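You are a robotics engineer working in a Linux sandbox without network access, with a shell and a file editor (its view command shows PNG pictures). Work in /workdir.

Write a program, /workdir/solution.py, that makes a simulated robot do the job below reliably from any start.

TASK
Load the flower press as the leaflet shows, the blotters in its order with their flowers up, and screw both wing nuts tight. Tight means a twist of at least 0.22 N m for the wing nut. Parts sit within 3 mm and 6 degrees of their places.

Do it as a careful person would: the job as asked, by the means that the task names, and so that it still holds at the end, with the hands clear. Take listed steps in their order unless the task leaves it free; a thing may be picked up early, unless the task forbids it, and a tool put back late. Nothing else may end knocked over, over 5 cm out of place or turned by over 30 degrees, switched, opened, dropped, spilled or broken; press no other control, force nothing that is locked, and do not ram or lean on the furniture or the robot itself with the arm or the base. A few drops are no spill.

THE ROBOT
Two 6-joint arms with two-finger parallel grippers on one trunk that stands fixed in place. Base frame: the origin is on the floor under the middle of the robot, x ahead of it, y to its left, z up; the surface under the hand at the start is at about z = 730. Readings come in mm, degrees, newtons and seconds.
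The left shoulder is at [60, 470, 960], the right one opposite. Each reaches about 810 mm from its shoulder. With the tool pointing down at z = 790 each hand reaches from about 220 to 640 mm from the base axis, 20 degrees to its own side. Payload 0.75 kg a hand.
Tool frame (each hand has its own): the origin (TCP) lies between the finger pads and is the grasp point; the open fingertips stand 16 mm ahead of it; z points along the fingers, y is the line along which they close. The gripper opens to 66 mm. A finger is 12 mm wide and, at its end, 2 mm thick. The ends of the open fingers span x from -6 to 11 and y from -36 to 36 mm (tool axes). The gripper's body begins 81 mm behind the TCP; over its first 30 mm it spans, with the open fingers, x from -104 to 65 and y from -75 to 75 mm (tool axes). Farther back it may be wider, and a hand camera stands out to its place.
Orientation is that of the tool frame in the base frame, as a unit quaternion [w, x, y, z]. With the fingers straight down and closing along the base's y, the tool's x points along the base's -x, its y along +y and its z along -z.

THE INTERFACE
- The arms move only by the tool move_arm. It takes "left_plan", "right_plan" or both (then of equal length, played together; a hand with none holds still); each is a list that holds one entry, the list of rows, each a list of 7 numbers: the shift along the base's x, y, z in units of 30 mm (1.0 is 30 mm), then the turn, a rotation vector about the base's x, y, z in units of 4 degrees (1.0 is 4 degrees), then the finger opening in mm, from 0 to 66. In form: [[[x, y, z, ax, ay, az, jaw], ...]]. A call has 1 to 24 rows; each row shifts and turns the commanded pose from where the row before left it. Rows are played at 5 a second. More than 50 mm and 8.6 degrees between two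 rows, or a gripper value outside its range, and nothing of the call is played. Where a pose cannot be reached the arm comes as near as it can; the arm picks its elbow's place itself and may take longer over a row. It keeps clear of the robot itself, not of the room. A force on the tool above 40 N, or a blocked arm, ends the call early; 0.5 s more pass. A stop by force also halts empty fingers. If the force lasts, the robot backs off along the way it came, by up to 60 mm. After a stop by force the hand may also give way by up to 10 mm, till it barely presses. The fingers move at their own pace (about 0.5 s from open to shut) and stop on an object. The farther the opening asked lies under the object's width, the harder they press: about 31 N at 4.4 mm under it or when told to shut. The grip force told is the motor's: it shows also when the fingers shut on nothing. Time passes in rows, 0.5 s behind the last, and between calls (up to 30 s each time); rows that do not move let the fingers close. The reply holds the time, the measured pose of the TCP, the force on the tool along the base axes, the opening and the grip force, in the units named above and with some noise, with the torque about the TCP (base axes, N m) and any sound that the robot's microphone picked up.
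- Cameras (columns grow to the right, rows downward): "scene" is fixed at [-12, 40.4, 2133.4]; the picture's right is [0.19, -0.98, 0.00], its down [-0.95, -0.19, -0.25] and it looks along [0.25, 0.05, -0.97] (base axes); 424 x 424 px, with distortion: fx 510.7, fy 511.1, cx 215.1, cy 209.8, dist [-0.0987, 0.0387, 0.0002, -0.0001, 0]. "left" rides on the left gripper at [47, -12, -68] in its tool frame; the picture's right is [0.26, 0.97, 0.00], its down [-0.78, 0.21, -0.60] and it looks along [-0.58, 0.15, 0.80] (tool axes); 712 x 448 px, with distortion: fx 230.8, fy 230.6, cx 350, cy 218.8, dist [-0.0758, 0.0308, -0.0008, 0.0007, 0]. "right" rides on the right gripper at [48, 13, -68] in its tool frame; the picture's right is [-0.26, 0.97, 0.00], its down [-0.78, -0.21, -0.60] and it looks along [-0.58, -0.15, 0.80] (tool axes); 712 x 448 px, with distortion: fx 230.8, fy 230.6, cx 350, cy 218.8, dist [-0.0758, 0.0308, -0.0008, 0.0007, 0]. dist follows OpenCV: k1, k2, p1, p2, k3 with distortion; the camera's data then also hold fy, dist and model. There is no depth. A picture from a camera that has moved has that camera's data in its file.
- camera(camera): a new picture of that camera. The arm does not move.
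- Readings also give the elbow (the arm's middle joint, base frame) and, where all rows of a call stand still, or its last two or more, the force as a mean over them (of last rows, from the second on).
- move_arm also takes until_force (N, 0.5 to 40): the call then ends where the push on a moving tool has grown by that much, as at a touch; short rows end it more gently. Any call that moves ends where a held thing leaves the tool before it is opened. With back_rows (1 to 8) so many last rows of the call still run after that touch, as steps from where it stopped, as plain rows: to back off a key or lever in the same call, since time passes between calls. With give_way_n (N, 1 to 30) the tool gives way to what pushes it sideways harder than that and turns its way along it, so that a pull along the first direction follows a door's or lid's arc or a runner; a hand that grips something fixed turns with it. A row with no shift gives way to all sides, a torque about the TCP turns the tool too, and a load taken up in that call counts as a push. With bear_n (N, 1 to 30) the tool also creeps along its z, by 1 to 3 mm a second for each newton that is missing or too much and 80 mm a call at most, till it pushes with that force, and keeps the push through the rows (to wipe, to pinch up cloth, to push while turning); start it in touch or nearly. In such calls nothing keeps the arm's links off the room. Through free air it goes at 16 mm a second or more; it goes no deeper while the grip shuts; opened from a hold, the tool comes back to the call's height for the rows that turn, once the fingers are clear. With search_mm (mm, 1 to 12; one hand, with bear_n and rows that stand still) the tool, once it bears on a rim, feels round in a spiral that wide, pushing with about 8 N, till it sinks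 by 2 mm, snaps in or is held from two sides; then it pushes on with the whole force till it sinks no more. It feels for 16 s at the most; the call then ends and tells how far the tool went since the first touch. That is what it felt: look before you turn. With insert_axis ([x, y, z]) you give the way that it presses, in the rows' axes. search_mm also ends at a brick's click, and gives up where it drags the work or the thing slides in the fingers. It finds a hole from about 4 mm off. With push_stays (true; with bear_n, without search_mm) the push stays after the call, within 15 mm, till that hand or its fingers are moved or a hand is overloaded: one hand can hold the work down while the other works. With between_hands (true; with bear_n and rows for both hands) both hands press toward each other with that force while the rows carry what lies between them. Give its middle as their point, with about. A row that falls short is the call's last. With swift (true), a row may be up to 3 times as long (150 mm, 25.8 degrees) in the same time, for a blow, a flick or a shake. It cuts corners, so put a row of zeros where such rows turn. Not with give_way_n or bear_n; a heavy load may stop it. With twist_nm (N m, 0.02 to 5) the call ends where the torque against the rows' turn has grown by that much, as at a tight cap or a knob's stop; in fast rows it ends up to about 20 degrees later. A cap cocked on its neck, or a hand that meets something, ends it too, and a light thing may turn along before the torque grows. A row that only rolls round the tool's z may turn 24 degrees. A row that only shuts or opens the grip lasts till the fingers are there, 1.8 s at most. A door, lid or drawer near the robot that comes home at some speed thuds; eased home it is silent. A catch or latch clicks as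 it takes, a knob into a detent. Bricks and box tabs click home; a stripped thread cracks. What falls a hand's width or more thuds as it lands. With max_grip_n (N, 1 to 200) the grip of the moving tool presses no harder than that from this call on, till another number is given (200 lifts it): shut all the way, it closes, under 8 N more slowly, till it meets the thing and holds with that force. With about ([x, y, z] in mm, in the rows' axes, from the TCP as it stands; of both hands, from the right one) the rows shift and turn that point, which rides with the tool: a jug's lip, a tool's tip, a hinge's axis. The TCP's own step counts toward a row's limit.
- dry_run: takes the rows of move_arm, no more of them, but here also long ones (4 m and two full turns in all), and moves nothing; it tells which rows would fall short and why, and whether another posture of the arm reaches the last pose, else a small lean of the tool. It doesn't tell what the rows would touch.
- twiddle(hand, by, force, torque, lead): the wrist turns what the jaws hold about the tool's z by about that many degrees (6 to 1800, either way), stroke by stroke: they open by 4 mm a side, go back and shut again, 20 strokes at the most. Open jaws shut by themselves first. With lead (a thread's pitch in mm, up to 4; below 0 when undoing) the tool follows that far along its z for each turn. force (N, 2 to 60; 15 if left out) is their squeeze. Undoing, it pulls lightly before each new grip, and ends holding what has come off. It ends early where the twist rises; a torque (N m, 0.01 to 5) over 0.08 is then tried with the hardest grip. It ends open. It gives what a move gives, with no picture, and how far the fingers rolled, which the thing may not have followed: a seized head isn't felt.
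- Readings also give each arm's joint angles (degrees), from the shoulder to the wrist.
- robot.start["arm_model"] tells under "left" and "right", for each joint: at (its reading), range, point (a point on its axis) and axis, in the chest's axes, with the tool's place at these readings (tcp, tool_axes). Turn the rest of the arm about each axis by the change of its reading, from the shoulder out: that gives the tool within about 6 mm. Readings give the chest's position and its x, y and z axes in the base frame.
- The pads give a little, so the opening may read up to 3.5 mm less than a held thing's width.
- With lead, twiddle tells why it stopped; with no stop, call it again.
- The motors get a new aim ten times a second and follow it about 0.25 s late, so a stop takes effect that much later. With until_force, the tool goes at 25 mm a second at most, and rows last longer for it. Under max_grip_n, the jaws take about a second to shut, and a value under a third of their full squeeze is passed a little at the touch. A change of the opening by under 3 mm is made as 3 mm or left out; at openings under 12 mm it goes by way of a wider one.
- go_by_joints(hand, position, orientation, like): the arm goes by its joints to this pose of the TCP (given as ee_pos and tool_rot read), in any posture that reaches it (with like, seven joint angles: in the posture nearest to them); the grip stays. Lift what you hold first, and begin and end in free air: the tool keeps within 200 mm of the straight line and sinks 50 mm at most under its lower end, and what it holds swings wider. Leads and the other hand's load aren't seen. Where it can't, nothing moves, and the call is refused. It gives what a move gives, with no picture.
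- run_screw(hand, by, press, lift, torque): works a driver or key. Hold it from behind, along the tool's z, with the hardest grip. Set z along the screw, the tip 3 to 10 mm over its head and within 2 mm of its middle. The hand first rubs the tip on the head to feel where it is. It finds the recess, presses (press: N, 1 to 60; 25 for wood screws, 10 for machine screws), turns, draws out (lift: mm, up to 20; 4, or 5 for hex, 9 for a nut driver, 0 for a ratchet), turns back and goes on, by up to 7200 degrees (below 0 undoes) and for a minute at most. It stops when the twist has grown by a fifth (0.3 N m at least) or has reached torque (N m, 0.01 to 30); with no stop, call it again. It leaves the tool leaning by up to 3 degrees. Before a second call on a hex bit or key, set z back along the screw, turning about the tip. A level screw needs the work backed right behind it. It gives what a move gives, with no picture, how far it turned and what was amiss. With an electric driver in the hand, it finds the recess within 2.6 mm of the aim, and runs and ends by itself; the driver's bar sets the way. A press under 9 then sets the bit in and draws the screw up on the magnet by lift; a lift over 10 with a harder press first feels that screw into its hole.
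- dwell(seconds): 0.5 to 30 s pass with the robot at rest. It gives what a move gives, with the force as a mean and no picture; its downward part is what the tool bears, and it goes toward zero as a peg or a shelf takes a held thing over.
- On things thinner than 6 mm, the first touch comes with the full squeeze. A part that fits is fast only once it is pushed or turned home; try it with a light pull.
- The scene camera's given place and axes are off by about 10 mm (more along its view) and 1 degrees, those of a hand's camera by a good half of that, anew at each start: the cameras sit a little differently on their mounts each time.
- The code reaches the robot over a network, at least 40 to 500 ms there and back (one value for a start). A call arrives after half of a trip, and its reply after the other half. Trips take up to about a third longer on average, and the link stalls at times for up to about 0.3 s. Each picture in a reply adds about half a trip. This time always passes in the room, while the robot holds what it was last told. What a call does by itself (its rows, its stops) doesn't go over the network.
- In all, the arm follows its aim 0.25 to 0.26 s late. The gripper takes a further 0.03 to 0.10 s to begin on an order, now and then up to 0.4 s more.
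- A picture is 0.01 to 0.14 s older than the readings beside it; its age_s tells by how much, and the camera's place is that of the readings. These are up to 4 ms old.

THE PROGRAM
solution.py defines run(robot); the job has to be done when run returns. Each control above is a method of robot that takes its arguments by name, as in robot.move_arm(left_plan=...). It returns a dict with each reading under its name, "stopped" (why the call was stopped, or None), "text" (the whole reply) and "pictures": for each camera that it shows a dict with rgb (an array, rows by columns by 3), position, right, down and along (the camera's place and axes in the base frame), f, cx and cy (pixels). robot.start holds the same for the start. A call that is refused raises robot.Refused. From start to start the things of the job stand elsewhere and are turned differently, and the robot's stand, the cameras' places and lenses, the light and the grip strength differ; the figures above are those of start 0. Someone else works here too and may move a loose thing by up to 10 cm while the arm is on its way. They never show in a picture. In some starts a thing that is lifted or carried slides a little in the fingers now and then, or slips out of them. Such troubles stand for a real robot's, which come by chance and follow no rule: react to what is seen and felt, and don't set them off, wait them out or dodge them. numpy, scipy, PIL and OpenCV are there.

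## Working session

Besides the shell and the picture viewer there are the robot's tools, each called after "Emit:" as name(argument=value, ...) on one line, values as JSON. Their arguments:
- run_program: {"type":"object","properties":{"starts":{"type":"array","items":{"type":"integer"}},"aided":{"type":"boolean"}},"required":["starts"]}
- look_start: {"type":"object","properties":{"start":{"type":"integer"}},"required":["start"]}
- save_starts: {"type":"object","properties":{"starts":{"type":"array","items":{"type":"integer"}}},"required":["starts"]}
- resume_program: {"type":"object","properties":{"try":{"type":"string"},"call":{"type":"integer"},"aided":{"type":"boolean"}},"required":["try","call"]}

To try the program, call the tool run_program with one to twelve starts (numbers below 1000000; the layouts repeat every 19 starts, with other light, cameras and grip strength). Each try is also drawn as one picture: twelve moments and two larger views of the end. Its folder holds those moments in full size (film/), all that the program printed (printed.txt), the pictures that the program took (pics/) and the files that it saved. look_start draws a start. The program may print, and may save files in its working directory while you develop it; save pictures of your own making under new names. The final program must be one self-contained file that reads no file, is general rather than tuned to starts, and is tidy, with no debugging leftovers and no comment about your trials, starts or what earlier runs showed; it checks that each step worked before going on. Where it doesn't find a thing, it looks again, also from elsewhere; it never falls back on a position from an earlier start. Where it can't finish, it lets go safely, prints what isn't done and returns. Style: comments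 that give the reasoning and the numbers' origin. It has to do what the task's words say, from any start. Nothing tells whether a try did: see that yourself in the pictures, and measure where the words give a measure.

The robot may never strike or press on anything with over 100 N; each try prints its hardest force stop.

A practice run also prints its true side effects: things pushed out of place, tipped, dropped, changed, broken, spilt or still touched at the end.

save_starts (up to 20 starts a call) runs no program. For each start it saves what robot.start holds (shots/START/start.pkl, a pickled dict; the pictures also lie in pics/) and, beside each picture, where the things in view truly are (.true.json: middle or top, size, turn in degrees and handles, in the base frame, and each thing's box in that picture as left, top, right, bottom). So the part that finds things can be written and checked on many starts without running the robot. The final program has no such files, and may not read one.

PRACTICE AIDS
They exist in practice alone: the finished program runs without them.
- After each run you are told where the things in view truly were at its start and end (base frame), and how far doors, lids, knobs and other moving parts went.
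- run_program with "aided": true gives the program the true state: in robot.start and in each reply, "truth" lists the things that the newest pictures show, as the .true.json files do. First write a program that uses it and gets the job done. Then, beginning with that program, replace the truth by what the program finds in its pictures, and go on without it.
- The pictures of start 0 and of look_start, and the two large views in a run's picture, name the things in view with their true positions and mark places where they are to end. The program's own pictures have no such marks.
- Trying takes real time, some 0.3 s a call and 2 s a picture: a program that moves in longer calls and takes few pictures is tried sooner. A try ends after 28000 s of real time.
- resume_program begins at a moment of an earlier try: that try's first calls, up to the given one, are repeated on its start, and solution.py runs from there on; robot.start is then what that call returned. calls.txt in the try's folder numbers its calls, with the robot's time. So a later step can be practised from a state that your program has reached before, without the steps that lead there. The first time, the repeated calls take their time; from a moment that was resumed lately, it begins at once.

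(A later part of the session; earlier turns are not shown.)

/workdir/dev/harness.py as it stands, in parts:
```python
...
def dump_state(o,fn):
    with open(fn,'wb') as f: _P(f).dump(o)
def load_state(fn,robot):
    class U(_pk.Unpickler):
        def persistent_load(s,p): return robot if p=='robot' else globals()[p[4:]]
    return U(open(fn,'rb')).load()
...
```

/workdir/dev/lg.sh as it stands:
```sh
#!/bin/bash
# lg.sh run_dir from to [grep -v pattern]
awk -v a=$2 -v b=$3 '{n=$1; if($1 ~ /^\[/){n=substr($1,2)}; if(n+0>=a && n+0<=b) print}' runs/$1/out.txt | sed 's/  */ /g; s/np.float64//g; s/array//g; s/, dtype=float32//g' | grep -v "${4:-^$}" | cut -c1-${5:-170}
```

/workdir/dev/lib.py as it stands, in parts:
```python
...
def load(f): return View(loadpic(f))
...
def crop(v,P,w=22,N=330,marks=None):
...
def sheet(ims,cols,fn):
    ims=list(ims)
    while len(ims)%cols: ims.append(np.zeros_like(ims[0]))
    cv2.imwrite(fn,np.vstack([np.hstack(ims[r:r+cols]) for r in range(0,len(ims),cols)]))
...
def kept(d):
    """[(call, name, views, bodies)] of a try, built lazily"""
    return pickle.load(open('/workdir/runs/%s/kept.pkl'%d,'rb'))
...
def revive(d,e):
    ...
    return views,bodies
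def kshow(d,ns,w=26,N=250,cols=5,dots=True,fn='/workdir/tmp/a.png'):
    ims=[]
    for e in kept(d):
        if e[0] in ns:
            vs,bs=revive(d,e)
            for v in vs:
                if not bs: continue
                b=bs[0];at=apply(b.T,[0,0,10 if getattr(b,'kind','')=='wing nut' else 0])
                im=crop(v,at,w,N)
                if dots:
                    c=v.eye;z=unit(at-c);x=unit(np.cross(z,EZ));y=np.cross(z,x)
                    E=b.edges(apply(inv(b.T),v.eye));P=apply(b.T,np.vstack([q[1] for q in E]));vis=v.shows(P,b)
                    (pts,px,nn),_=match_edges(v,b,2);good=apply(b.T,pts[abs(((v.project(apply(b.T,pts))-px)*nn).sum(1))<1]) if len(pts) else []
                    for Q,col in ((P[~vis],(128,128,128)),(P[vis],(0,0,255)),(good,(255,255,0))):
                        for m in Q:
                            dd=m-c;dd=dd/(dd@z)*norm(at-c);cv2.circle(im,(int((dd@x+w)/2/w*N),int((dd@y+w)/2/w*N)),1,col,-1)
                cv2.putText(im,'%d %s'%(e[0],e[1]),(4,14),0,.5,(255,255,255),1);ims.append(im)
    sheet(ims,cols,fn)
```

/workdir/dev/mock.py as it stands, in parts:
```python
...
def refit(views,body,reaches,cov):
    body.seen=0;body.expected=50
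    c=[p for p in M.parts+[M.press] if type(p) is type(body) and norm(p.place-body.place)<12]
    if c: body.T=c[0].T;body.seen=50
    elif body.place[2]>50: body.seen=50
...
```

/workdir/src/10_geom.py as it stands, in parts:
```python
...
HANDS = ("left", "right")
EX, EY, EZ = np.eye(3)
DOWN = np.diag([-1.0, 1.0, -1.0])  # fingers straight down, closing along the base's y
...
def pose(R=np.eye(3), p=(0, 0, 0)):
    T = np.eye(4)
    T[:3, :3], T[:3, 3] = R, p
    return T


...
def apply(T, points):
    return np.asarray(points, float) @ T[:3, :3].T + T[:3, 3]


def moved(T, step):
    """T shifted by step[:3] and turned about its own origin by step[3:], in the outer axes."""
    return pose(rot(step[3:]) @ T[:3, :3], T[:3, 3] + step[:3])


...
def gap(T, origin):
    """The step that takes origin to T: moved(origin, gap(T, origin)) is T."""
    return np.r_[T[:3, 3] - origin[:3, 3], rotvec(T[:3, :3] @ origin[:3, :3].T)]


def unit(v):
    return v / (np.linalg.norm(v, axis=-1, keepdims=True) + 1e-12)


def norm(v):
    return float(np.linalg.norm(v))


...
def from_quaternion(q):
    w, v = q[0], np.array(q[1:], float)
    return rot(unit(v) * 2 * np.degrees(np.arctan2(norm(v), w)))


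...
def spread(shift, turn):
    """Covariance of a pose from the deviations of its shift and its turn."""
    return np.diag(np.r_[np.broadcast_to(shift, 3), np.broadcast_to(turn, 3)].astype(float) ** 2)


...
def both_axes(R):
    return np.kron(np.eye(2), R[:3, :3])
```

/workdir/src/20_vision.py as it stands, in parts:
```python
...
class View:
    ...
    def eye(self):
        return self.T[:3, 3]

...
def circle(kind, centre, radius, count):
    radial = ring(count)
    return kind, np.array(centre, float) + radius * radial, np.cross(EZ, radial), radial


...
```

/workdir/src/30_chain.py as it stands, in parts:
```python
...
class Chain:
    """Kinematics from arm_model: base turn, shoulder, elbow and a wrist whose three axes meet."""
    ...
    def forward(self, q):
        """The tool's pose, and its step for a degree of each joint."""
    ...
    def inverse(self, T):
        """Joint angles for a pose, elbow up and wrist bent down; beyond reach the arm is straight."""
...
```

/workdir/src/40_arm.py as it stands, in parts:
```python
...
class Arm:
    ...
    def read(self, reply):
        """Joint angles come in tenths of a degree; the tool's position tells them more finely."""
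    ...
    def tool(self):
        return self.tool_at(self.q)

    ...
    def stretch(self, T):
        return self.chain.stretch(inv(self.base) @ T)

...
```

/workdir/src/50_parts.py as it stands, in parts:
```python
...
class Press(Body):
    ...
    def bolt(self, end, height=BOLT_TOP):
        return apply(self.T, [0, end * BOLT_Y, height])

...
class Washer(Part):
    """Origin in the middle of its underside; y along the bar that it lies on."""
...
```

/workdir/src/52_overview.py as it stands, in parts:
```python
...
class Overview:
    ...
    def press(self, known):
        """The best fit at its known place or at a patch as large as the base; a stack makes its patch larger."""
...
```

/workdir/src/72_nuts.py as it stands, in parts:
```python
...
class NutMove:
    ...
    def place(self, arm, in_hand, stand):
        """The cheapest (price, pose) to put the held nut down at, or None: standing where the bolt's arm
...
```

```bash
cd /workdir && dev/lg.sh 028_start44 798 830 "held" 130;  dev/lg.sh 028_start44 915 1003 "held\|press\|step" 130; python3 - <<'E'
exec(open('/workdir/dev/lib.py').read())
d='028_start44'
log=pickle.load(open('runs/%s/log.pkl'%d,'rb'))['log']
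b=load_state('runs/%s/s15.pkl'%d,None);arm=b.arms[1]
for n in list(range(806,832))+list(range(931,956)):
    name,k,r=log[n-1]
    if name=='camera': print(n,'cam');continue
    arm.read(r);rows=np.array(k['right_plan'][0]) if 'right_plan' in k else np.zeros((1,7))
    print(n,name[:4],len(rows),(rows[:,:3].sum(0)*30).round(1),(rows[:,3:6].sum(0)*4).round(0),rows[-1,6],'|',(arm.tool[:3,3]-b.press.bolt(-1,59+15)).round(1),r['right_opening'],r['right_contact_force'],r['right_ft_torque'][2])
E
```

```text
798 ===== 15 screw_down (-1, 0.12) t=1043
802 press [19.35 -0.14] -1.6 49 49 True
802 on bolt [-0.12 0.05 6.23] 66 0.88 1
804 press [19.3 -0.14] -1.5 46 46 True
804 on bolt [-0.17 0.02 6.24] 66 0.93 1
806 press [19.25 -0.14] -1.5 41 41 True
806 on bolt [-0.2 -0. 6.25] 66 0.95 1
811 stroke 180 False 0.05 [1.1, 0.2, 12.9]
815 press [19.14 -0.54] -1.8 42 42 True
815 on bolt [-0.27 0.08 5.54] -112 0.93 1
824 TROUBLE the fingers missed the wing nut's hub
915 on bolt [-0.17 0.09 2.32] -134 0.90 1
922 stroke 180 False 0.07 [0.5, -0.2, 5.9]
926 on bolt [-0.24 0.03 1.89] 46 0.86 1
930 stroke 180 False -0.01 [2.0, 2.9, 6.6]
934 on bolt [-0.19 -0.03 1.48] -132 0.90 1
 [938 move_arm] stopped in row 3 (right hand): the torque grew by the amount asked; the commanded pose is now the measured one
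938 stroke 31 True -0.09 [-0.4, -0.1, 3.2]
953 on bolt [ 1.25 0.68 -2.05] 173 0.74 1
956 ===== 16 screw_down (-1, 0.33) t=1271
959 on bolt [ 0.56 0.39 -1.29] 173 0.86 1
961 on bolt [ 0.3 0.38 -0.16] 172 0.93 1
963 on bolt [0.08 0.28 0.68] 172 0.93 1
979 on bolt [-0.59 0.2 -0.22] 144 0.95 1
 [984 move_arm] stopped in row 21 (right hand): the torque grew by the amount asked; the commanded pose is now the measured one
984 stroke 155 True -0.06 [-0.5, 0.5, 1.8]
1002 on bolt [ 1.42 -0.29 -3.45] -44 0.70 19
806 cam
807 move 1 [ 0.8  2.4 12.9] [ 1. -1.  0.] 50.0 | [-0.7 -0.6  9.9] 49.6 [1.7, 1.5, -0.3] -0.01
808 move 1 [0. 0. 0.] [0. 0. 0.] 0.0 | [-0.7 -0.7 10. ] 12.6 [1.9, 2.1, -0.1] -0.03
809 move 2 [ -3.2  -5.7 -23.1] [-2.  2. -0.] 0.0 | [-0.6 -0.8  9.7] 12.6 [-2.4, -1.9, 10.2] 0.02
810 move 12 [0. 0. 0.] [   3.    0. -180.] 0.0 | [-0.5 -0.7  8.7] 12.6 [-1.2, -1.0, 12.3] 0.05
811 move 4 [0. 0. 0.] [0. 0. 0.] 0.0 | [-0.5 -0.8  8.7] 12.6 [1.1, 0.2, 12.9] 0.05
812 move 2 [ 3.2  3.2 12.7] [ 1. -1.  0.] 0.0 | [-0.5 -0.8  8.8] 12.6 [-4.4, -5.6, 3.0] 0.02
813 move 1 [0. 0. 0.] [0. 0. 0.] 50.0 | [-0.5 -0.8  8.8] 50.3 [-4.2, -5.4, 1.1] 0.0
814 move 9 [0. 0. 0.] [ -6.  -4. 180.] 50.0 | [-0.2  0.   6.8] 50.3 [3.2, 3.4, 0.5] -0.03
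815 cam
816 move 1 [0.2 1.2 7.8] [ 0. -0. -0.] 50.0 | [-2.3 -2.5  6.9] 50.3 [-3.4, -3.0, -1.1] -0.01
817 move 1 [3.  1.3 2.1] [ 1. -1. -0.] 50.0 | [0.2 0.4 9.9] 50.3 [2.2, 3.8, -0.5] 0.0
818 move 1 [ -3.7  -4.1 -15.8] [-1.  1.  0.] 50.0 | [-1.9 -2.1  2.5] 50.3 [-5.8, -6.8, 0.0] 0.01
819 move 1 [ 4.9  5.9 27.3] [ 2. -2.  0.] 50.0 | [0.2 0.5 9.1] 50.3 [0.7, 0.6, -2.1] -0.03
820 move 1 [-1.3 -2.1 -2.5] [-0.  0. -0.] 50.0 | [ 0.3  0.3 11.2] 50.3 [1.6, 1.6, -2.3] -0.02
821 move 1 [ -2.9  -2.4 -19.2] [-1.  1.  0.] 50.0 | [0.3 0.  9.6] 50.3 [-1.6, -2.9, 1.1] 0.02
822 move 1 [0.2 1.2 7.7] [ 1. -0.  0.] 50.0 | [-0.  -0.   7.3] 50.3 [3.9, 4.1, -0.4] -0.03
823 move 1 [ 1.1  0.3 18.2] [ 1. -1. -0.] 50.0 | [ 0.7  0.2 19.8] 50.3 [6.6, 7.0, -1.5] -0.04
824 move 1 [0. 0. 0.] [0. 0. 0.] 0.0 | [-0.3 -0.1 20.2] 0.0 [7.0, 7.2, -0.3] 0.01
825 move 1 [0. 0. 0.] [0. 0. 0.] 0.0 | [-0.2 -0.1 20.3] 0.0 [6.9, 6.8, -0.6] -0.01
826 move 1 [0. 0. 0.] [0. 0. 0.] 50.0 | [ 0.2  0.6 21. ] 49.6 [3.0, 2.8, -2.3] 0.01
827 move 3 [-1.7 -0.9 12.2] [-1.  0.  0.] 50.0 | [-1.7 -1.7 32. ] 50.0 [6.2, 7.5, 0.1] 0.0
828 move 24 [-171.3 -143.9  130.4] [   5.    4. -126.] 66.0 | [-167.1 -142.9  176. ] 65.9 [4.0, 3.7, 0.7] -0.02
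829 move 4 [-12.  -12.9   0.5] [ 0.  0. -8.] 66.0 | [-179.8 -155.8  177.9] 65.9 [2.6, 3.0, 0.7] 0.0
830 move 3 [0. 0. 0.] [0. 0. 0.] 66.0 | [-180.2 -155.8  178.1] 65.9 [2.7, 3.2, 1.0] 0.05
831 cam
931 move 2 [ 2.5  3.9 12.2] [ 1. -1.  0.] 0.0 | [-17.8 -19.9   5. ] 12.6 [4.5, 3.8, 3.8] 0.0
932 move 1 [0. 0. 0.] [0. 0. 0.] 50.0 | [-17.9 -19.9   5. ] 50.3 [0.9, 0.6, -0.8] 0.0
933 move 9 [0. 0. 0.] [-12.  -5. 180.] 50.0 | [-18.4 -21.    5.5] 50.3 [-2.1, -2.9, -0.3] -0.02
934 cam
935 move 1 [ 0.7 -1.6 -7.2] [-0.  1. -1.] 50.0 | [-17.8 -20.3   5.7] 50.3 [-2.1, -2.2, 1.1] -0.01
936 move 1 [0. 0. 0.] [0. 0. 0.] 0.0 | [-17.8 -20.3   4.7] 12.6 [-3.9, -4.5, 0.9] 0.02
937 move 2 [ -5.1  -4.2 -22.1] [-2.  1.  0.] 0.0 | [-17.4 -20.5  -0. ] 12.6 [-3.9, -5.3, 15.7] 0.03
938 move 12 [0. 0. 0.] [   5.   -2. -180.] 0.0 | [-17.6 -20.4   0.1] 12.6 [-0.4, -0.1, 3.2] -0.09
939 move 2 [ -4.2  -5.1 -23.3] [-2.  2. -0.] 0.0 | [-17.5 -20.5  -0.1] 12.6 [-3.8, -3.2, 19.2] -0.05
940 move 4 [0. 0. 0.] [ 0. -0. -6.] 0.0 | [-17.3 -20.4  -0.2] 12.6 [-4.3, -3.9, 21.7] 0.14
941 move 4 [0. 0. 0.] [0. 0. 0.] 0.0 | [-17.4 -20.3  -0.2] 12.6 [-3.3, -3.5, 21.0] 0.09
942 move 4 [0. 0. 0.] [ 0. -0. -6.] 0.0 | [-17.4 -20.2  -0.1] 12.6 [-4.1, -4.6, 20.2] 0.12
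943 move 4 [0. 0. 0.] [0. 0. 0.] 0.0 | [-17.4 -20.2  -0.1] 12.6 [-2.9, -4.0, 19.4] 0.13
944 move 4 [0. 0. 0.] [ 0. -0. -6.] 0.0 | [-17.3 -20.1  -0.1] 12.6 [-4.6, -3.4, 19.3] 0.16
945 move 4 [0. 0. 0.] [0. 0. 0.] 0.0 | [-17.3 -20.1  -0.1] 12.6 [-3.9, -3.8, 19.4] 0.12
946 move 4 [0. 0. 0.] [ 0. -0. -6.] 0.0 | [-17.3 -20.   -0.1] 12.6 [-3.7, -3.6, 20.3] 0.18
947 move 4 [0. 0. 0.] [0. 0. 0.] 0.0 | [-17.2 -20.1  -0.1] 12.6 [-2.9, -3.9, 20.8] 0.14
948 move 2 [-1.7 -2.1 -6.7] [-1.  0.  2.] 0.0 | [-17.1 -20.   -0.1] 12.6 [-6.0, -6.6, 22.4] -0.05
949 move 4 [0. 0. 0.] [ 0. -0. -6.] 0.0 | [-17.2 -20.   -0.1] 12.6 [-2.1, -4.9, 24.1] 0.21
950 move 4 [0. 0. 0.] [0. 0. 0.] 0.0 | [-17.2 -20.   -0.1] 12.6 [-2.8, -2.9, 24.7] 0.21
951 move 2 [ 8.3  9.7 29. ] [ 2. -3.  2.] 0.0 | [-16.3 -19.3   0.8] 12.6 [-5.2, -6.7, 0.1] 0.03
952 move 1 [0. 0. 0.] [0. 0. 0.] 50.0 | [-15.6 -19.1   1.2] 49.6 [-3.2, -2.9, 0.2] 0.0
953 cam
954 move 3 [ 2.8  3.1 53.7] [ 0. -1.  1.] 50.0 | [-13.4 -16.6  38.6] 49.6 [0.4, -0.1, -2.3] 0.02
955 go_b 1 [0. 0. 0.] [0. 0. 0.] 0.0 | [-15.5 -17.4  36.3] 49.6 [4.4, 4.7, -0.7] 0.04
```

```bash
cd /workdir && cat >> dev/lib.py <<'E'
def joint_log(d):
    """per arm: list of dict(n, aims (rows x 6), q0, q, F, T, stopped, opening)"""
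    D=pickle.load(open('/workdir/runs/%s/log.pkl'%d,'rb'));st=D['start'];out={}
    for h in HANDS:
        ch=Chain(st,h);cmd=pose(DOWN,st[h+'_ee_pos']);L=out[h]=[]
        def rd(r):
            q=np.array(r[h+'_joint angles'],float)[ch.used];T,J=ch.forward(q);J=J[:3]
            return q+J.T@np.linalg.solve(J@J.T+4*np.eye(3),r[h+'_ee_pos']-T[:3,3])
        q=rd(st);ok=False
        for n,(name,k,r) in enumerate(D['log'],1):
            if name=='go_by_joints' and k['hand']==h:
                cmd=pose(from_quaternion(k['orientation']),k['position']);ok=True;aims=[ch.inverse(cmd)]
            elif name=='move_arm' and h+'_plan' in k:
                aims=[];prev=ch.inverse(cmd)
                for row in k[h+'_plan'][0]:
                    cmd=moved(cmd,np.r_[np.array(row[:3])*30,np.array(row[3:6])*4]);aims.append(cmd)
                aims=[prev]+[ch.inverse(c) for c in aims[-3:]]
            else: continue
            q1=rd(r)
            L.append(dict(n=n,name=name,aims=np.array(aims),rows=len(k.get(h+'_plan',[[]])[0]),q0=q,q=q1,F=np.array(r[h+'_contact_force']),Tq=np.array(r[h+'_ft_torque']),ok=ok and not r['stopped'],opening=r[h+'_opening'],ch=ch));q=q1
            if r['stopped']: cmd=ch.forward(q)[0];ok=False
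    return out
E
python3 - <<'E'
exec(open('/workdir/dev/lib.py').read())
J=joint_log('028_start44')
for e in J['right']:
    if 798<e['n']<829 or 853<e['n']<900:
        T,Jm=e['ch'].forward(e['q']);tau=np.degrees(Jm[:3].T@e['F'])/1000+Jm[3:].T@e['Tq']
        print(e['n'],'%2d'%e['rows'],'daim',(e['aims'][-1]-e['aims'][0])[1:3],'dq',(e['q']-e['q0'])[1:3],'lag',(e['aims'][-1]-e['q'])[:5],'tau',tau[1:3],'z %.1f'%(T[2,3]-739-74),e['opening'])
E
```

```text
800 14 daim [ 56.43 -69.31] dq [ 55.4  -68.07] lag [-0.04 -0.14 -1.08 -0.08  0.16] tau [0.88 1.92] z 34.5 49.6
801  0 daim [0. 0.] dq [ 0.03 -0.08] lag [-0.04 -0.17 -1.   -0.07  0.16] tau [-0.12  0.74] z 34.6 49.6
803  2 daim [-2.68  2.06] dq [-0.45  0.87] lag [-0.15 -2.4   0.2   0.19 -0.51] tau [-0.8  -2.41] z 34.7 49.6
805  5 daim [2.84 2.81] dq [0.66 3.35] lag [ 0.13 -0.22 -0.34  0.22  0.05] tau [-0.91 -0.72] z 10.9 49.6
807  1 daim [-1.05 -0.45] dq [0.03 0.  ] lag [ 0.08 -1.29 -0.8   0.18  0.34] tau [-0.22 -0.59] z 10.6 49.6
808  1 daim [0. 0.] dq [-0.01  0.01] lag [ 0.08 -1.28 -0.81  0.19  0.32] tau [-0.32 -0.71] z 10.7 12.6
809  2 daim [2.06 0.46] dq [ 0.06 -0.06] lag [-0.02  0.72 -0.28  0.12  0.15] tau [-5.36 -2.14] z 10.4 12.6
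810 12 daim [-0.    0.01] dq [ 0.29 -0.36] lag [ 0.03  0.43  0.09  0.01 -0.11] tau [-6.84 -3.22] z 9.4 12.6
811  4 daim [0. 0.] dq [-0.04  0.08] lag [ 0.03  0.47  0.01  0.01 -0.05] tau [-7.43 -3.95] z 9.4 12.6
812  2 daim [-0.89 -0.71] dq [ 0.18 -0.37] lag [-0.03 -0.6  -0.33  0.12 -0.14] tau [-0.87  0.86] z 9.5 12.6
813  1 daim [0. 0.] dq [ 0.03 -0.04] lag [-0.06 -0.63 -0.3   0.21 -0.19] tau [0.22 1.38] z 9.4 50.3
814  9 daim [ 0.   -0.01] dq [ 0.35 -0.3 ] lag [-0.06 -0.97 -0.    0.11 -0.1 ] tau [-0.85 -1.29] z 7.5 50.3
816  1 daim [-0.44 -0.67] dq [-0.05  0.09] lag [ 0.03 -1.36 -0.76  0.07 -0.12] tau [1.16 1.41] z 7.5 50.3
817  1 daim [ 0.05 -0.48] dq [-0.01 -0.57] lag [-0.1  -1.3  -0.68  0.03 -0.04] tau [-0.23 -0.9 ] z 10.6 50.3
818  1 daim [1.35 0.39] dq [0.74 0.02] lag [-0.09 -0.68 -0.3   0.03 -0.23] tau [1.21 2.29] z 3.1 50.3
819  1 daim [-2.34 -0.67] dq [-0.4  -0.51] lag [-0.08 -2.62 -0.47  0.04 -0.14] tau [0.98 0.28] z 9.7 50.3
820  1 daim [0.05 0.36] dq [-0.2  -0.01] lag [-0.1  -2.37 -0.09  0.03 -0.08] tau [0.93 0.  ] z 11.8 50.3
821  1 daim [1.88 0.04] dq [0.  0.3] lag [-0.03 -0.5  -0.36  0.04  0.15] tau [-0.26  0.44] z 10.3 50.3
822  1 daim [-0.89  0.25] dq [ 0.46 -0.44] lag [ 0.02 -1.84  0.33  0.04 -0.24] tau [-0.43 -1.23] z 7.9 50.3
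823  1 daim [-2.03  0.45] dq [-1.58  0.63] lag [-0.02 -2.29  0.14  0.05  0.06] tau [-0.46 -2.12] z 20.5 50.3
824  1 daim [0. 0.] dq [-0.08  0.07] lag [-0.06 -2.22  0.07  0.03 -0.15] tau [-0.99 -2.37] z 20.9 0.0
826  1 daim [0. 0.] dq [-0.1   0.03] lag [-0.09 -2.12  0.04  0.06  0.07] tau [ 0.66 -0.51] z 21.7 49.6
827  3 daim [-0.28 -1.83] dq [-0.56 -1.04] lag [-0.01 -1.84 -0.75  0.07  0.41] tau [-1.06 -2.32] z 32.6 50.0
828 24 daim [-52.12  57.76] dq [-52.42  56.89] lag [ 0.21 -1.55  0.11  0.21 -0.25] tau [-0.02 -1.58] z 176.4 65.9
855 14 daim [ 54.74 -66.54] dq [ 53.89 -65.44] lag [ 0.03 -0.31 -1.13  0.04  0.13] tau [0.63 1.87] z 33.7 50.0
856  0 daim [0. 0.] dq [ 0.2  -0.35] lag [ 0.04 -0.51 -0.78  0.04 -0.01] tau [1.16 2.11] z 33.5 50.0
858  7 daim [-9.47 15.08] dq [-7.4 13.9] lag [ 0.13 -2.58  0.4   0.17 -0.36] tau [ 0.08 -1.86] z 34.7 50.0
860  5 daim [3.   2.57] dq [0.98 2.59] lag [ 0.14 -0.56  0.39  0.17 -0.39] tau [-0.63 -0.67] z 12.5 50.0
862  1 daim [ 0.29 -0.25] dq [0.4  0.17] lag [ 0.06 -0.66 -0.03  0.11 -0.39] tau [0.32 1.46] z 7.8 50.0
863  1 daim [-1.82 -0.45] dq [-0.17 -0.05] lag [-0.02 -2.32 -0.43  0.04 -0.41] tau [0.96 0.17] z 9.7 50.0
864  1 daim [1.   0.05] dq [-0.08 -0.02] lag [ 0.24 -1.23 -0.36  0.24 -0.21] tau [0.64 0.68] z 10.6 50.0
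865  1 daim [1.28 0.43] dq [0.44 0.2 ] lag [ 0.29 -0.39 -0.13 -0.1   0.02] tau [-0.95 -0.79] z 5.4 50.0
866  1 daim [-2.11 -0.31] dq [-0.28  0.07] lag [ 0.04 -2.22 -0.52 -0.12  0.02] tau [ 0.4  -0.64] z 7.7 50.0
867  1 daim [-0.12 -0.13] dq [-0.2  -0.01] lag [-0.11 -2.14 -0.64 -0.18 -0.05] tau [ 0.54 -0.75] z 9.7 50.0
868  1 daim [0. 0.] dq [-0.09  0.04] lag [-0.09 -2.05 -0.68 -0.08 -0.08] tau [-0.3  -0.62] z 10.4 12.6
869  2 daim [1.91 0.65] dq [0.03 0.05] lag [ 0.07 -0.17 -0.08 -0.07  0.04] tau [-4.04 -2.28] z 9.9 12.6
870 12 daim [-0.02  0.04] dq [0.02 0.07] lag [-0.04 -0.2  -0.11  0.11  0.21] tau [-6.13 -4.26] z 9.4 12.6
871  4 daim [0. 0.] dq [0. 0.] lag [-0.04 -0.2  -0.11  0.11  0.21] tau [-5.41 -3.73] z 9.4 12.6
872  2 daim [-1.08 -0.26] dq [-0.01 -0.01] lag [-0.01 -1.27 -0.36 -0.06 -0.22] tau [0.17 1.06] z 9.5 12.6
873  1 daim [0. 0.] dq [0.   0.01] lag [-0.01 -1.27 -0.37 -0.06  0.08] tau [-0.36 -1.16] z 9.5 50.3
874  9 daim [ 0.02 -0.04] dq [-0.03 -0.01] lag [ 0.02 -1.23 -0.4   0.06 -0.17] tau [1.18 1.62] z 9.8 50.3
876  1 daim [0. 0.] dq [ 0.03 -0.01] lag [ 0.02 -1.25 -0.39  0.16  0.05] tau [-0.08 -0.28] z 9.6 12.6
877  2 daim [1.11 0.37] dq [0.01 0.02] lag [ 0.02 -0.15 -0.04 -0.05 -0.04] tau [-5.54 -3.31] z 9.4 12.6
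878 12 daim [-0.02  0.04] dq [-0.01  0.07] lag [-0.02 -0.16 -0.08  0.12 -0.09] tau [-3.12 -1.42] z 9.1 12.6
879  4 daim [0. 0.] dq [0. 0.] lag [-0.02 -0.16 -0.08  0.12 -0.09] tau [-3.36 -1.66] z 9.1 12.6
880  2 daim [-1.12 -0.29] dq [ 0.01 -0.04] lag [-0.03 -1.29 -0.33 -0.03 -0.27] tau [-0.2   0.34] z 9.2 12.6
881  1 daim [0. 0.] dq [ 0.05 -0.05] lag [-0.01 -1.34 -0.28 -0.03  0.1 ] tau [ 0.07 -0.91] z 9.0 49.6
882  9 daim [ 0.02 -0.04] dq [-0.04 -0.  ] lag [ 0.01 -1.28 -0.31 -0.01 -0.16] tau [0.11 0.37] z 9.4 49.6
884  1 daim [0. 0.] dq [-0.01  0.  ] lag [ 0.   -1.27 -0.31 -0.01 -0.26] tau [0.79 1.61] z 9.5 12.6
885  2 daim [1.13 0.29] dq [-0.11  0.29] lag [ 0.03 -0.03 -0.31 -0.05  0.28] tau [-6.  -3.5] z 9.2 12.6
886 12 daim [-0.02  0.03] dq [ 0.16 -0.2 ] lag [-0.03 -0.2  -0.07 -0.08  0.  ] tau [-2.06 -1.33] z 8.7 12.6
887  4 daim [0. 0.] dq [ 0.   -0.01] lag [-0.02 -0.21 -0.06 -0.07  0.01] tau [-3.05 -1.53] z 8.7 12.6
888  2 daim [-1.07 -0.31] dq [-0.01 -0.  ] lag [-0.04 -1.27 -0.37  0.03 -0.13] tau [-0.33  0.06] z 8.8 12.6
889  1 daim [0. 0.] dq [ 0.01 -0.04] lag [-0.04 -1.28 -0.33  0.03 -0.23] tau [0.27 0.33] z 8.9 50.3
890  9 daim [ 0.02 -0.03] dq [-0.03  0.03] lag [-0.01 -1.23 -0.39  0.05 -0.  ] tau [0.48 0.48] z 9.1 50.3
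892  1 daim [0. 0.] dq [-0.   -0.06] lag [-0.02 -1.23 -0.33  0.05 -0.15] tau [0.31 1.08] z 9.4 12.6
893  2 daim [1.09 0.3 ] dq [ 0.04 -0.02] lag [ 0.04 -0.18  0.   -0.04 -0.03] tau [-3.93 -2.22] z 9.2 12.6
894 12 daim [-0.02  0.03] dq [ 0.08 -0.05] lag [ 0.03 -0.27  0.09  0.04 -0.2 ] tau [-2.08 -1.25] z 8.7 12.6
895  4 daim [0. 0.] dq [ 0. -0.] lag [ 0.03 -0.27  0.09  0.04 -0.2 ] tau [-3.66 -1.97] z 8.7 12.6
896  2 daim [-1.01 -0.46] dq [-0.01  0.01] lag [ 0.   -1.27 -0.38 -0.06 -0.14] tau [0.11 0.05] z 8.8 12.6
897  1 daim [0. 0.] dq [0. 0.] lag [ 0.   -1.27 -0.38 -0.06 -0.14] tau [-0.49 -0.31] z 8.8 50.3
898  9 daim [ 0.02 -0.03] dq [-0.03 -0.03] lag [ 0.   -1.22 -0.39  0.05 -0.06] tau [0.87 0.6 ] z 9.2 50.3
```

```bash
cd /workdir && cat > tmp/f1.py <<'E'
exec(open('/workdir/dev/lib.py').read())
if not os.path.exists('tmp/jl.pkl'):
    JL={d:joint_log(d) for d in ('028_start38','028_start40','028_start44','028_start49')};dump_state(JL,'tmp/jl.pkl')
JL=load_state('tmp/jl.pkl',None)
def feats(ch,q):
    T,J=ch.forward(q);w=apply(T,ch.wrist_in_tool)-ch.shoulder;r=norm(w[:2])
    # horizontal lever of points about shoulder & elbow
    rt=J[2,1]/np.radians(1);re=J[2,2]/np.radians(1)
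    return r,abs(rt),abs(re),T
for d,J in JL.items():
  for h,L in J.items():
    s=d[-2:]+h[0]
    for j in range(6):
        X=[];Y=[]
        for e in L:
            if not e['ok'] or e['name']!='move_arm' or len(e['aims'])<3: continue
            da=(e['aims'][-1]-e['aims'][-3])[j];dq=(e['q']-e['q0'])[j]
            if abs(dq)<1.5 or da*dq<=0: continue
            r,rt,re,T=feats(e['ch'],e['q'])
            if T[2,3]<790: continue
            g=np.sign(dq);lv=r if j!=2 else re
            X.append([1,(lv-(450 if j!=2 else 280))/100,g,g*(lv-(450 if j!=2 else 280))/100] if j in(1,2) else [1,g]);Y.append((e['aims'][-1]-e['q'])[j])
        X=np.array(X);Y=np.array(Y);w=np.ones(len(Y))
        for _ in range(5):
            c=np.linalg.lstsq(X*w[:,None],Y*w,rcond=None)[0];res=Y-X@c;w=1/np.sqrt(1+(res/.4)**2)
        s+=' | j%d %s s%.2f'%(j,' '.join('%.2f'%v for v in c),1.48*np.median(abs(res)))
    print(s)
E
python3 tmp/f1.py
```

```text
38l | j0 0.00 0.19 s0.11 | j1 -1.07 -0.34 0.84 0.17 s0.20 | j2 -0.48 -0.16 0.43 0.08 s0.28 | j3 0.01 0.25 s0.19 | j4 -0.00 0.22 s0.21 | j5 -0.06 0.33 s0.28
38r | j0 -0.03 0.12 s0.16 | j1 -1.13 -0.27 0.74 0.20 s0.20 | j2 -0.33 0.20 0.39 0.41 s0.25 | j3 0.03 0.15 s0.17 | j4 -0.06 0.19 s0.24 | j5 0.02 0.18 s0.29
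40l | j0 0.00 0.15 s0.12 | j1 -1.04 -0.27 0.80 0.19 s0.16 | j2 -0.45 -0.12 0.41 -0.01 s0.23 | j3 0.04 0.26 s0.29 | j4 0.01 0.27 s0.26 | j5 0.01 0.14 s0.22
40r | j0 0.07 0.15 s0.09 | j1 -1.01 -0.24 0.85 0.21 s0.25 | j2 -0.54 -0.25 0.58 -0.03 s0.30 | j3 0.14 0.25 s0.17 | j4 0.07 0.24 s0.21 | j5 0.15 0.20 s0.25
44l | j0 -0.01 0.13 s0.12 | j1 -1.08 -0.25 0.83 0.22 s0.19 | j2 -0.38 -0.15 0.43 -0.02 s0.20 | j3 0.03 0.22 s0.18 | j4 -0.02 0.20 s0.21 | j5 -0.06 0.29 s0.28
44r | j0 -0.00 0.06 s0.11 | j1 -1.10 -0.23 0.74 0.22 s0.21 | j2 -0.37 -0.13 0.43 -0.03 s0.22 | j3 0.06 0.18 s0.20 | j4 -0.10 0.19 s0.26 | j5 0.07 0.22 s0.22
49l | j0 -0.01 0.10 s0.07 | j1 -0.96 -0.22 0.78 0.18 s0.17 | j2 -0.61 -0.58 0.50 0.63 s0.19 | j3 0.01 0.33 s0.40 | j4 -0.01 0.33 s0.25 | j5 0.08 0.15 s0.19
49r | j0 0.03 0.12 s0.11 | j1 -1.07 -0.25 0.79 0.15 s0.16 | j2 -0.37 -0.15 0.48 0.17 s0.20 | j3 0.13 0.25 s0.17 | j4 -0.05 0.30 s0.18 | j5 0.03 0.20 s0.23
```

```bash
cd /workdir && cat > tmp/f2.py <<'E'
exec(open('/workdir/dev/lib.py').read())
JL=load_state('tmp/jl.pkl',None)
def model(ch,q):
    T,J=ch.forward(q);w=apply(T,ch.wrist_in_tool)-ch.shoulder;r=norm(w[:2]);re=abs(J[2,2])/np.radians(1)
    return np.array([0,-.00237*r,-.0015*re,0,0,0]),np.array([.13,.0018*r,.44,.23,.23,.22]),T
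R={j:[] for j in range(6)}
for d,J in JL.items():
  for h,L in J.items():
    for j in range(6):
        prev=None
        for e in L:
            if not e['ok'] or e['name']!='move_arm': prev=None;continue
            sag,play,T=model(e['ch'],e['q']);da=(e['aims'][-1]-e['aims'][0]);dl=(e['aims'][-1]-e['aims'][max(0,len(e['aims'])-3)])[j];dq=(e['q']-e['q0'])[j]
            free=e['opening']>45 and abs(e['F'][2])<4 or T[2,3]>835
            lag=(e['aims'][-1]-e['q'])[j]-sag[j]
            cm=norm(gap(e['ch'].forward(e['aims'][-1])[0],e['ch'].forward(e['aims'][0])[0])[:3])
            if free: R[j].append((da[j],dl,dq,lag,play[j],cm,e['rows'],np.nan if prev is None else prev[0],np.nan if prev is None else prev[1],e['q'][2]))
            prev=(lag,dq) if free else None
for j in range(6):
    A=np.array(R[j]);da,dl,dq,lag,play,cm,rows,plag,pdq,el=A.T
    mv=(abs(dq)>.3)&(dl*dq>0);res=lag-np.sign(dq)*play;pres=plag-np.sign(pdq)*play
    both=mv&(abs(pdq)>.3)&np.isfinite(plag)&(abs(pres)<.8)&(abs(res)<.8)
    print('j',j,'n',mv.sum(),'res mean %.2f (signed %.2f) sd %.2f'%(res[mv].mean(),(res*np.sign(dq))[mv].mean(),1.48*np.median(abs(res[mv]))),'autocorr %.2f'%np.corrcoef(res[both],pres[both])[0,1],
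      'by size',['%.2f/%.2f'%(np.median((res*np.sign(dq))[m]),1.48*np.median(abs(res[m]))) for lo,hi in((.3,.6),(.6,1.5),(1.5,5),(5,200)) for m in [mv&(abs(dq)>lo)&(abs(dq)<hi)]])
    # intended move by the model vs. achieved, for small corrections
    before=plag;want=np.sign(before+da)*np.maximum(abs(before+da)-play,0)
    for lo,hi in((0,.01),(.01,.1),(.1,.2),(.2,.4),(.4,.8)):
        m=np.isfinite(want)&(abs(want)>=lo)&(abs(want)<hi)&(rows<=6)&(cm>.05)&(abs(da)<3.5)
        if m.sum()>5: print('    want %.2f-%.2f n%d got %.2f sd %.2f'%(lo,hi,m.sum(),np.mean((dq*np.sign(want+1e-9))[m]),np.std((dq-want)[m])),end='')
    print()
    m=(cm<.01)&(abs(da)<.01);print('    still: sd %.3f n %d'%(np.std(dq[m]),m.sum()))
E
python3 tmp/f2.py
```

```text
j 0 n 396 res mean -0.00 (signed -0.00) sd 0.12 autocorr 0.20 by size ['-0.02/0.13', '0.00/0.08', '0.01/0.12', '-0.01/0.12']
    want 0.00-0.01 n384 got -0.00 sd 0.03    want 0.01-0.10 n187 got 0.04 sd 0.05    want 0.10-0.20 n133 got 0.10 sd 0.09    want 0.20-0.40 n65 got 0.21 sd 0.11    want 0.40-0.80 n17 got 0.46 sd 0.10
    still: sd 0.051 n 230
j 1 n 739 res mean 0.00 (signed -0.04) sd 0.18 autocorr 0.04 by size ['-0.08/0.24', '-0.08/0.17', '-0.04/0.18', '-0.02/0.18']
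    want 0.00-0.01 n355 got -0.02 sd 0.12    want 0.01-0.10 n84 got 0.12 sd 0.15    want 0.10-0.20 n58 got 0.16 sd 0.15    want 0.20-0.40 n74 got 0.27 sd 0.17    want 0.40-0.80 n77 got 0.60 sd 0.18
    still: sd 0.113 n 246
j 2 n 697 res mean -0.05 (signed -0.08) sd 0.31 autocorr -0.02 by size ['-0.22/0.42', '-0.24/0.40', '-0.04/0.26', '0.01/0.27']
    want 0.00-0.01 n417 got 0.03 sd 0.23    want 0.01-0.10 n65 got 0.17 sd 0.24    want 0.10-0.20 n58 got 0.19 sd 0.23    want 0.20-0.40 n89 got 0.38 sd 0.27    want 0.40-0.80 n70 got 0.54 sd 0.29
    still: sd 0.146 n 230
j 3 n 389 res mean 0.04 (signed -0.13) sd 0.28 autocorr -0.01 by size ['-0.22/0.33', '-0.17/0.28', '-0.12/0.22', '0.03/0.17']
    want 0.00-0.01 n546 got -0.01 sd 0.10    want 0.01-0.10 n109 got 0.12 sd 0.16    want 0.10-0.20 n56 got 0.18 sd 0.19    want 0.20-0.40 n47 got 0.27 sd 0.16    want 0.40-0.80 n21 got 0.49 sd 0.15
    still: sd 0.117 n 229
j 4 n 766 res mean 0.00 (signed -0.07) sd 0.29 autocorr -0.08 by size ['-0.30/0.46', '-0.22/0.36', '-0.05/0.30', '0.02/0.21']
    want 0.00-0.01 n341 got -0.01 sd 0.20    want 0.01-0.10 n99 got 0.17 sd 0.24    want 0.10-0.20 n66 got 0.23 sd 0.21    want 0.20-0.40 n76 got 0.36 sd 0.22    want 0.40-0.80 n65 got 0.56 sd 0.29
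    still: sd 0.178 n 235
j 5 n 622 res mean 0.03 (signed -0.08) sd 0.26 autocorr -0.01 by size ['-0.22/0.33', '-0.20/0.33', '-0.13/0.35', '-0.04/0.24']
    want 0.00-0.01 n474 got -0.01 sd 0.13    want 0.01-0.10 n106 got 0.15 sd 0.19    want 0.10-0.20 n76 got 0.17 sd 0.18    want 0.20-0.40 n68 got 0.29 sd 0.19    want 0.40-0.80 n34 got 0.62 sd 0.19
    still: sd 0.175 n 229
```

```bash
cd /workdir && cat > tmp/f3.py <<'E'
exec(open('/workdir/dev/lib.py').read())
JL=load_state('tmp/jl.pkl',None)
def model(ch,q):
    T,J=ch.forward(q);w=apply(T,ch.wrist_in_tool)-ch.shoulder;r=norm(w[:2]);re=abs(J[2,2])/np.radians(1)
    return np.array([0,-.00237*r,-.0015*re,0,0,0]),np.array([.13,.0018*r,.44,.23,.23,.22]),T,J,unit(w*[1,1,0])
G={}
for d,J in JL.items():
  for h,L in J.items():
    for e in L:
        if not e['ok'] or e['name']!='move_arm': continue
        sag,play,T,Jm,u=model(e['ch'],e['q']);da=(e['aims'][-1]-e['aims'][0]);dq=e['q']-e['q0']
        if not(e['opening']>45 and abs(e['F'][2])<4 or T[2,3]>835): continue
        aim=e['aims'][-1]-sag;pred=aim-np.clip(aim-e['q0'],-play,play)
        if e['rows']>6:
            dl=e['aims'][-1]-e['aims'][-3]
            if (abs(dq[:5])>1).sum()<4 or (dl*dq<0)[:5].any(): continue
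        R=np.array([u,np.cross(EZ,u),EZ]);err=both_axes(R)@Jm@(e['q']-pred)
        k='long' if e['rows']>6 else 'still' if norm(da)<.01 else 'dip' if abs(pred-e['q0'])[[0,2,3,4]].max()<.02 and abs(pred-e['q0'])[1]>.2 else 'none' if abs(pred-e['q0']).max()<.02 else 'small' if abs(pred-e['q0']).max()<1 else 'mid'
        G.setdefault((k,e['ch'].stretch(T)>560),[]).append(np.r_[err,e['q']-pred])
for k in sorted(G):
    A=np.array(G[k]);print(k,len(A),'mean',np.median(A,0)[:3],'sd',1.48*np.median(abs(A-np.median(A,0)),0)[:6],'rms',A.std(0)[:3],'joints',A.std(0)[6:],'corr rz %.2f'%np.corrcoef(A[:,0],A[:,2])[0,1])
# other starts
for d in sorted(glob.glob('runs/027_*')):
    J=joint_log(d[5:]);s=d[-2:]
    for h,L in J.items():
        r=[]
        for e in L:
            if e['name']!='move_arm' or e['rows']<6: continue
            sag,play,T,Jm,u=model(e['ch'],e['q']);dl=e['aims'][-1]-e['aims'][-3];dq=e['q']-e['q0']
            if abs(dq[1])>1.5 and dl[1]*dq[1]>0: r.append((np.sign(dq[1]),(e['aims'][-1]-e['q']-sag-np.sign(dq)*play)[1]))
        r=np.array(r);s+=' %s %.2f %.2f n%d'%(h[0],np.median(r[:,1]),np.median(r[:,0]*r[:,1]),len(r))
    print(s,end=' ; ')
E
python3 tmp/f3.py
```

```text
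('dip', False) 17 mean [-0.04 -0.08  0.  ] sd [0.79 0.27 0.86 0.12 0.17 0.07] rms [0.71 0.49 1.08] joints [0.03 0.15 0.17 0.15 0.19 0.1 ] corr rz 0.59
('dip', True) 22 mean [-0.3   0.02 -1.12] sd [0.95 0.27 1.54 0.02 0.25 0.05] rms [0.84 0.36 1.38] joints [0.02 0.16 0.22 0.1  0.2  0.17] corr rz 0.69
('long', False) 265 mean [-0.28 -0.16  0.05] sd [0.82 0.97 0.79 0.2  0.19 0.2 ] rms [0.86 0.95 0.95] joints [0.13 0.21 0.31 0.19 0.26 0.24] corr rz 0.22
('long', True) 15 mean [-0.33 -0.32 -0.92] sd [1.05 0.96 0.55 0.14 0.19 0.05] rms [0.96 0.89 0.75] joints [0.09 0.21 0.38 0.2  0.2  0.12] corr rz 0.03
('mid', False) 151 mean [-0.27 -0.02 -0.17] sd [0.96 0.53 1.06 0.11 0.22 0.17] rms [1.19 0.67 1.83] joints [0.1  0.21 0.28 0.17 0.25 0.23] corr rz 0.68
('mid', True) 87 mean [-0.14 -0.07 -0.09] sd [0.85 0.41 1.4  0.09 0.25 0.14] rms [0.93 0.58 1.96] joints [0.06 0.29 0.47 0.11 0.36 0.16] corr rz 0.75
('none', False) 33 mean [-0.01 -0.01  0.09] sd [0.22 0.11 0.26 0.   0.06 0.02] rms [0.66 0.4  0.36] joints [0.05 0.11 0.11 0.06 0.12 0.08] corr rz -0.31
('none', True) 14 mean [-0.11  0.11 -0.08] sd [0.45 0.27 0.75 0.02 0.13 0.03] rms [0.98 0.32 1.93] joints [0.03 0.12 0.37 0.04 0.28 0.08] corr rz 0.80
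('small', False) 253 mean [-0.   -0.03 -0.01] sd [0.71 0.5  0.71 0.04 0.16 0.13] rms [0.81 0.63 1.02] joints [0.07 0.14 0.18 0.13 0.17 0.17] corr rz 0.54
('small', True) 328 mean [-0.19 -0.07 -0.26] sd [0.83 0.5  1.25 0.07 0.21 0.11] rms [0.9  0.59 1.49] joints [0.05 0.13 0.28 0.12 0.25 0.15] corr rz 0.67
('still', False) 193 mean [-0.03  0.01  0.07] sd [0.41 0.23 0.3  0.01 0.1  0.07] rms [0.69 0.55 0.74] joints [0.07 0.11 0.22 0.11 0.2  0.17] corr rz 0.51
('still', True) 37 mean [-0.06  0.02 -0.01] sd [0.49 0.17 0.92 0.01 0.18 0.04] rms [0.73 0.75 1.39] joints [0.07 0.15 0.24 0.08 0.24 0.1 ] corr rz 0.69
29 l -0.00 -0.03 n9 r -0.07 -0.07 n6 ; 30 l 0.02 -0.08 n6 r -0.02 0.02 n3 ; 32 l 0.01 0.13 n8 r 0.15 -0.11 n6 ; 33 l 0.13 -0.09 n9 r -0.04 -0.02 n6 ; 34 l -0.03 -0.04 n8 r 0.08 -0.25 n3 ; 37 l -0.08 -0.00 n9 r -0.03 0.01 n3 ; 
```

```bash
cd /workdir && cat > tmp/w1.py <<'E'
exec(open('/workdir/dev/lib.py').read())
W=[]
for d in ('028_start38','028_start40','028_start44','028_start49'):
    for e in kept(d):
        if e[1] in('part','held','washer') and e[3][0][0]=='Washer': W.append((d,e))
print(len(W))
ims=[]
sel=[w for w in W if w[1][1]=='part'][::5][:8]+[w for w in W if w[1][1]=='held'][::7][:12]+[w for w in W if w[1][1]=='washer'][:4]
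for d,e in sel:
    vs,bs=revive(d,e);im=crop(vs[0],apply(bs[0].T,[0,0,3]),16,200);im=(255*(im/255.)**.7).astype(np.uint8);cv2.putText(im,'%s %d %s'%(d[-2:],e[0],e[1]),(4,14),0,.45,(255,255,255),1);ims.append(im)
sheet(ims,6,'tmp/a.png')
E
python3 tmp/w1.py
```

```text
105
```

View /workdir/tmp/a.png

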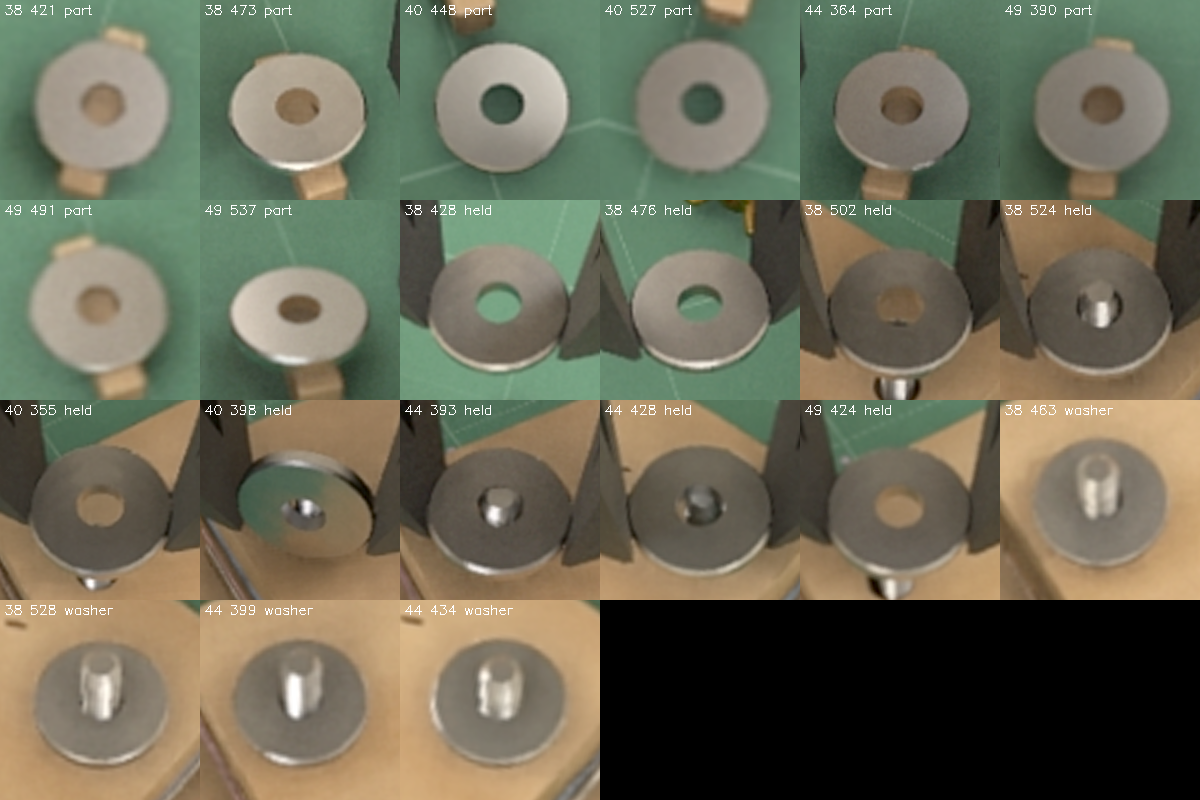

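```bash
cd /workdir && cat > tmp/w2.py <<'E'
exec(open('/workdir/dev/lib.py').read())
W=[]
for d in ('028_start38','028_start40','028_start44','028_start49'):
    for e in kept(d):
        if e[1] in('part','held','washer') and e[3][0][0]=='Washer':
            vs,bs=revive(d,e);W.append((d,e[0],e[1],vs[0],bs[0]))
def model(r,z,rh,zh):
    def edges(self,eye):
        kind,p,t,o=circle("steel",[0,0,zh],rh,12)
        return [circle("steel",[0,0,z],r,40)]+([(kind,p,t,-o)] if rh else [])
    Washer.edges=edges
for P in((11,3,0,0),(10.9,2.5,0,0),(10.9,2.5,3.6,2.7),(10.8,2.6,3.5,2.7),(10.9,2.3,3.5,2.5),(10.7,2.5,3.5,2.5)):
    model(*P);E=[];S=[]
    for d,n,k,v,b in W:
        if k=='part' and abs(abs(b.place[1])-115)<4:
            true=np.array([-105,115*np.sign(b.place[1]),8]);w=Washer(pose(np.eye(3),true));v.screens=[s for s in v.screens]
            refit([v],w,(6,3,2),spread([4,4,4],.1));E.append(np.r_[w.place-true,norm(v.eye-true)]);S.append(w.share)
    E=np.array(E);near=E[:,3]<125
    print(P,'near mean',E[near,:3].mean(0),'sd',E[near,:3].std(0),'far mean',E[~near,:3].mean(0),'sd',E[~near,:3].std(0),'share %.2f min %.2f'%(np.mean(S),min(S)))
E
python3 tmp/w2.py
```

```text
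(11, 3, 0, 0) near mean [ 0.38  0.24 -1.45] sd [0.24 1.02 0.72] far mean [ 0.43 -0.02 -3.66] sd [0.14 0.95 1.23] share 0.90 min 0.70
(10.9, 2.5, 0, 0) near mean [ 0.25  0.02 -0.21] sd [0.23 0.71 0.67] far mean [ 0.31 -0.15 -1.95] sd [0.16 0.62 1.16] share 0.90 min 0.68
(10.9, 2.5, 3.6, 2.7) near mean [ 0.31  0.07 -0.46] sd [0.22 0.9  0.86] far mean [ 0.32 -0.09 -2.3 ] sd [0.14 0.79 1.22] share 0.92 min 0.77
(10.8, 2.6, 3.5, 2.7) near mean [0.22 0.05 0.02] sd [0.24 0.85 0.94] far mean [ 0.19 -0.21 -1.01] sd [0.17 0.47 1.11] share 0.93 min 0.77
(10.9, 2.3, 3.5, 2.5) near mean [ 0.29  0.11 -0.19] sd [0.23 0.87 0.8 ] far mean [ 0.31 -0.08 -1.92] sd [0.14 0.73 1.11] share 0.93 min 0.79
(10.7, 2.5, 3.5, 2.5) near mean [0.16 0.01 0.51] sd [0.24 0.85 0.96] far mean [ 0.07 -0.36  0.24] sd [0.21 0.37 1.06] share 0.92 min 0.75
```

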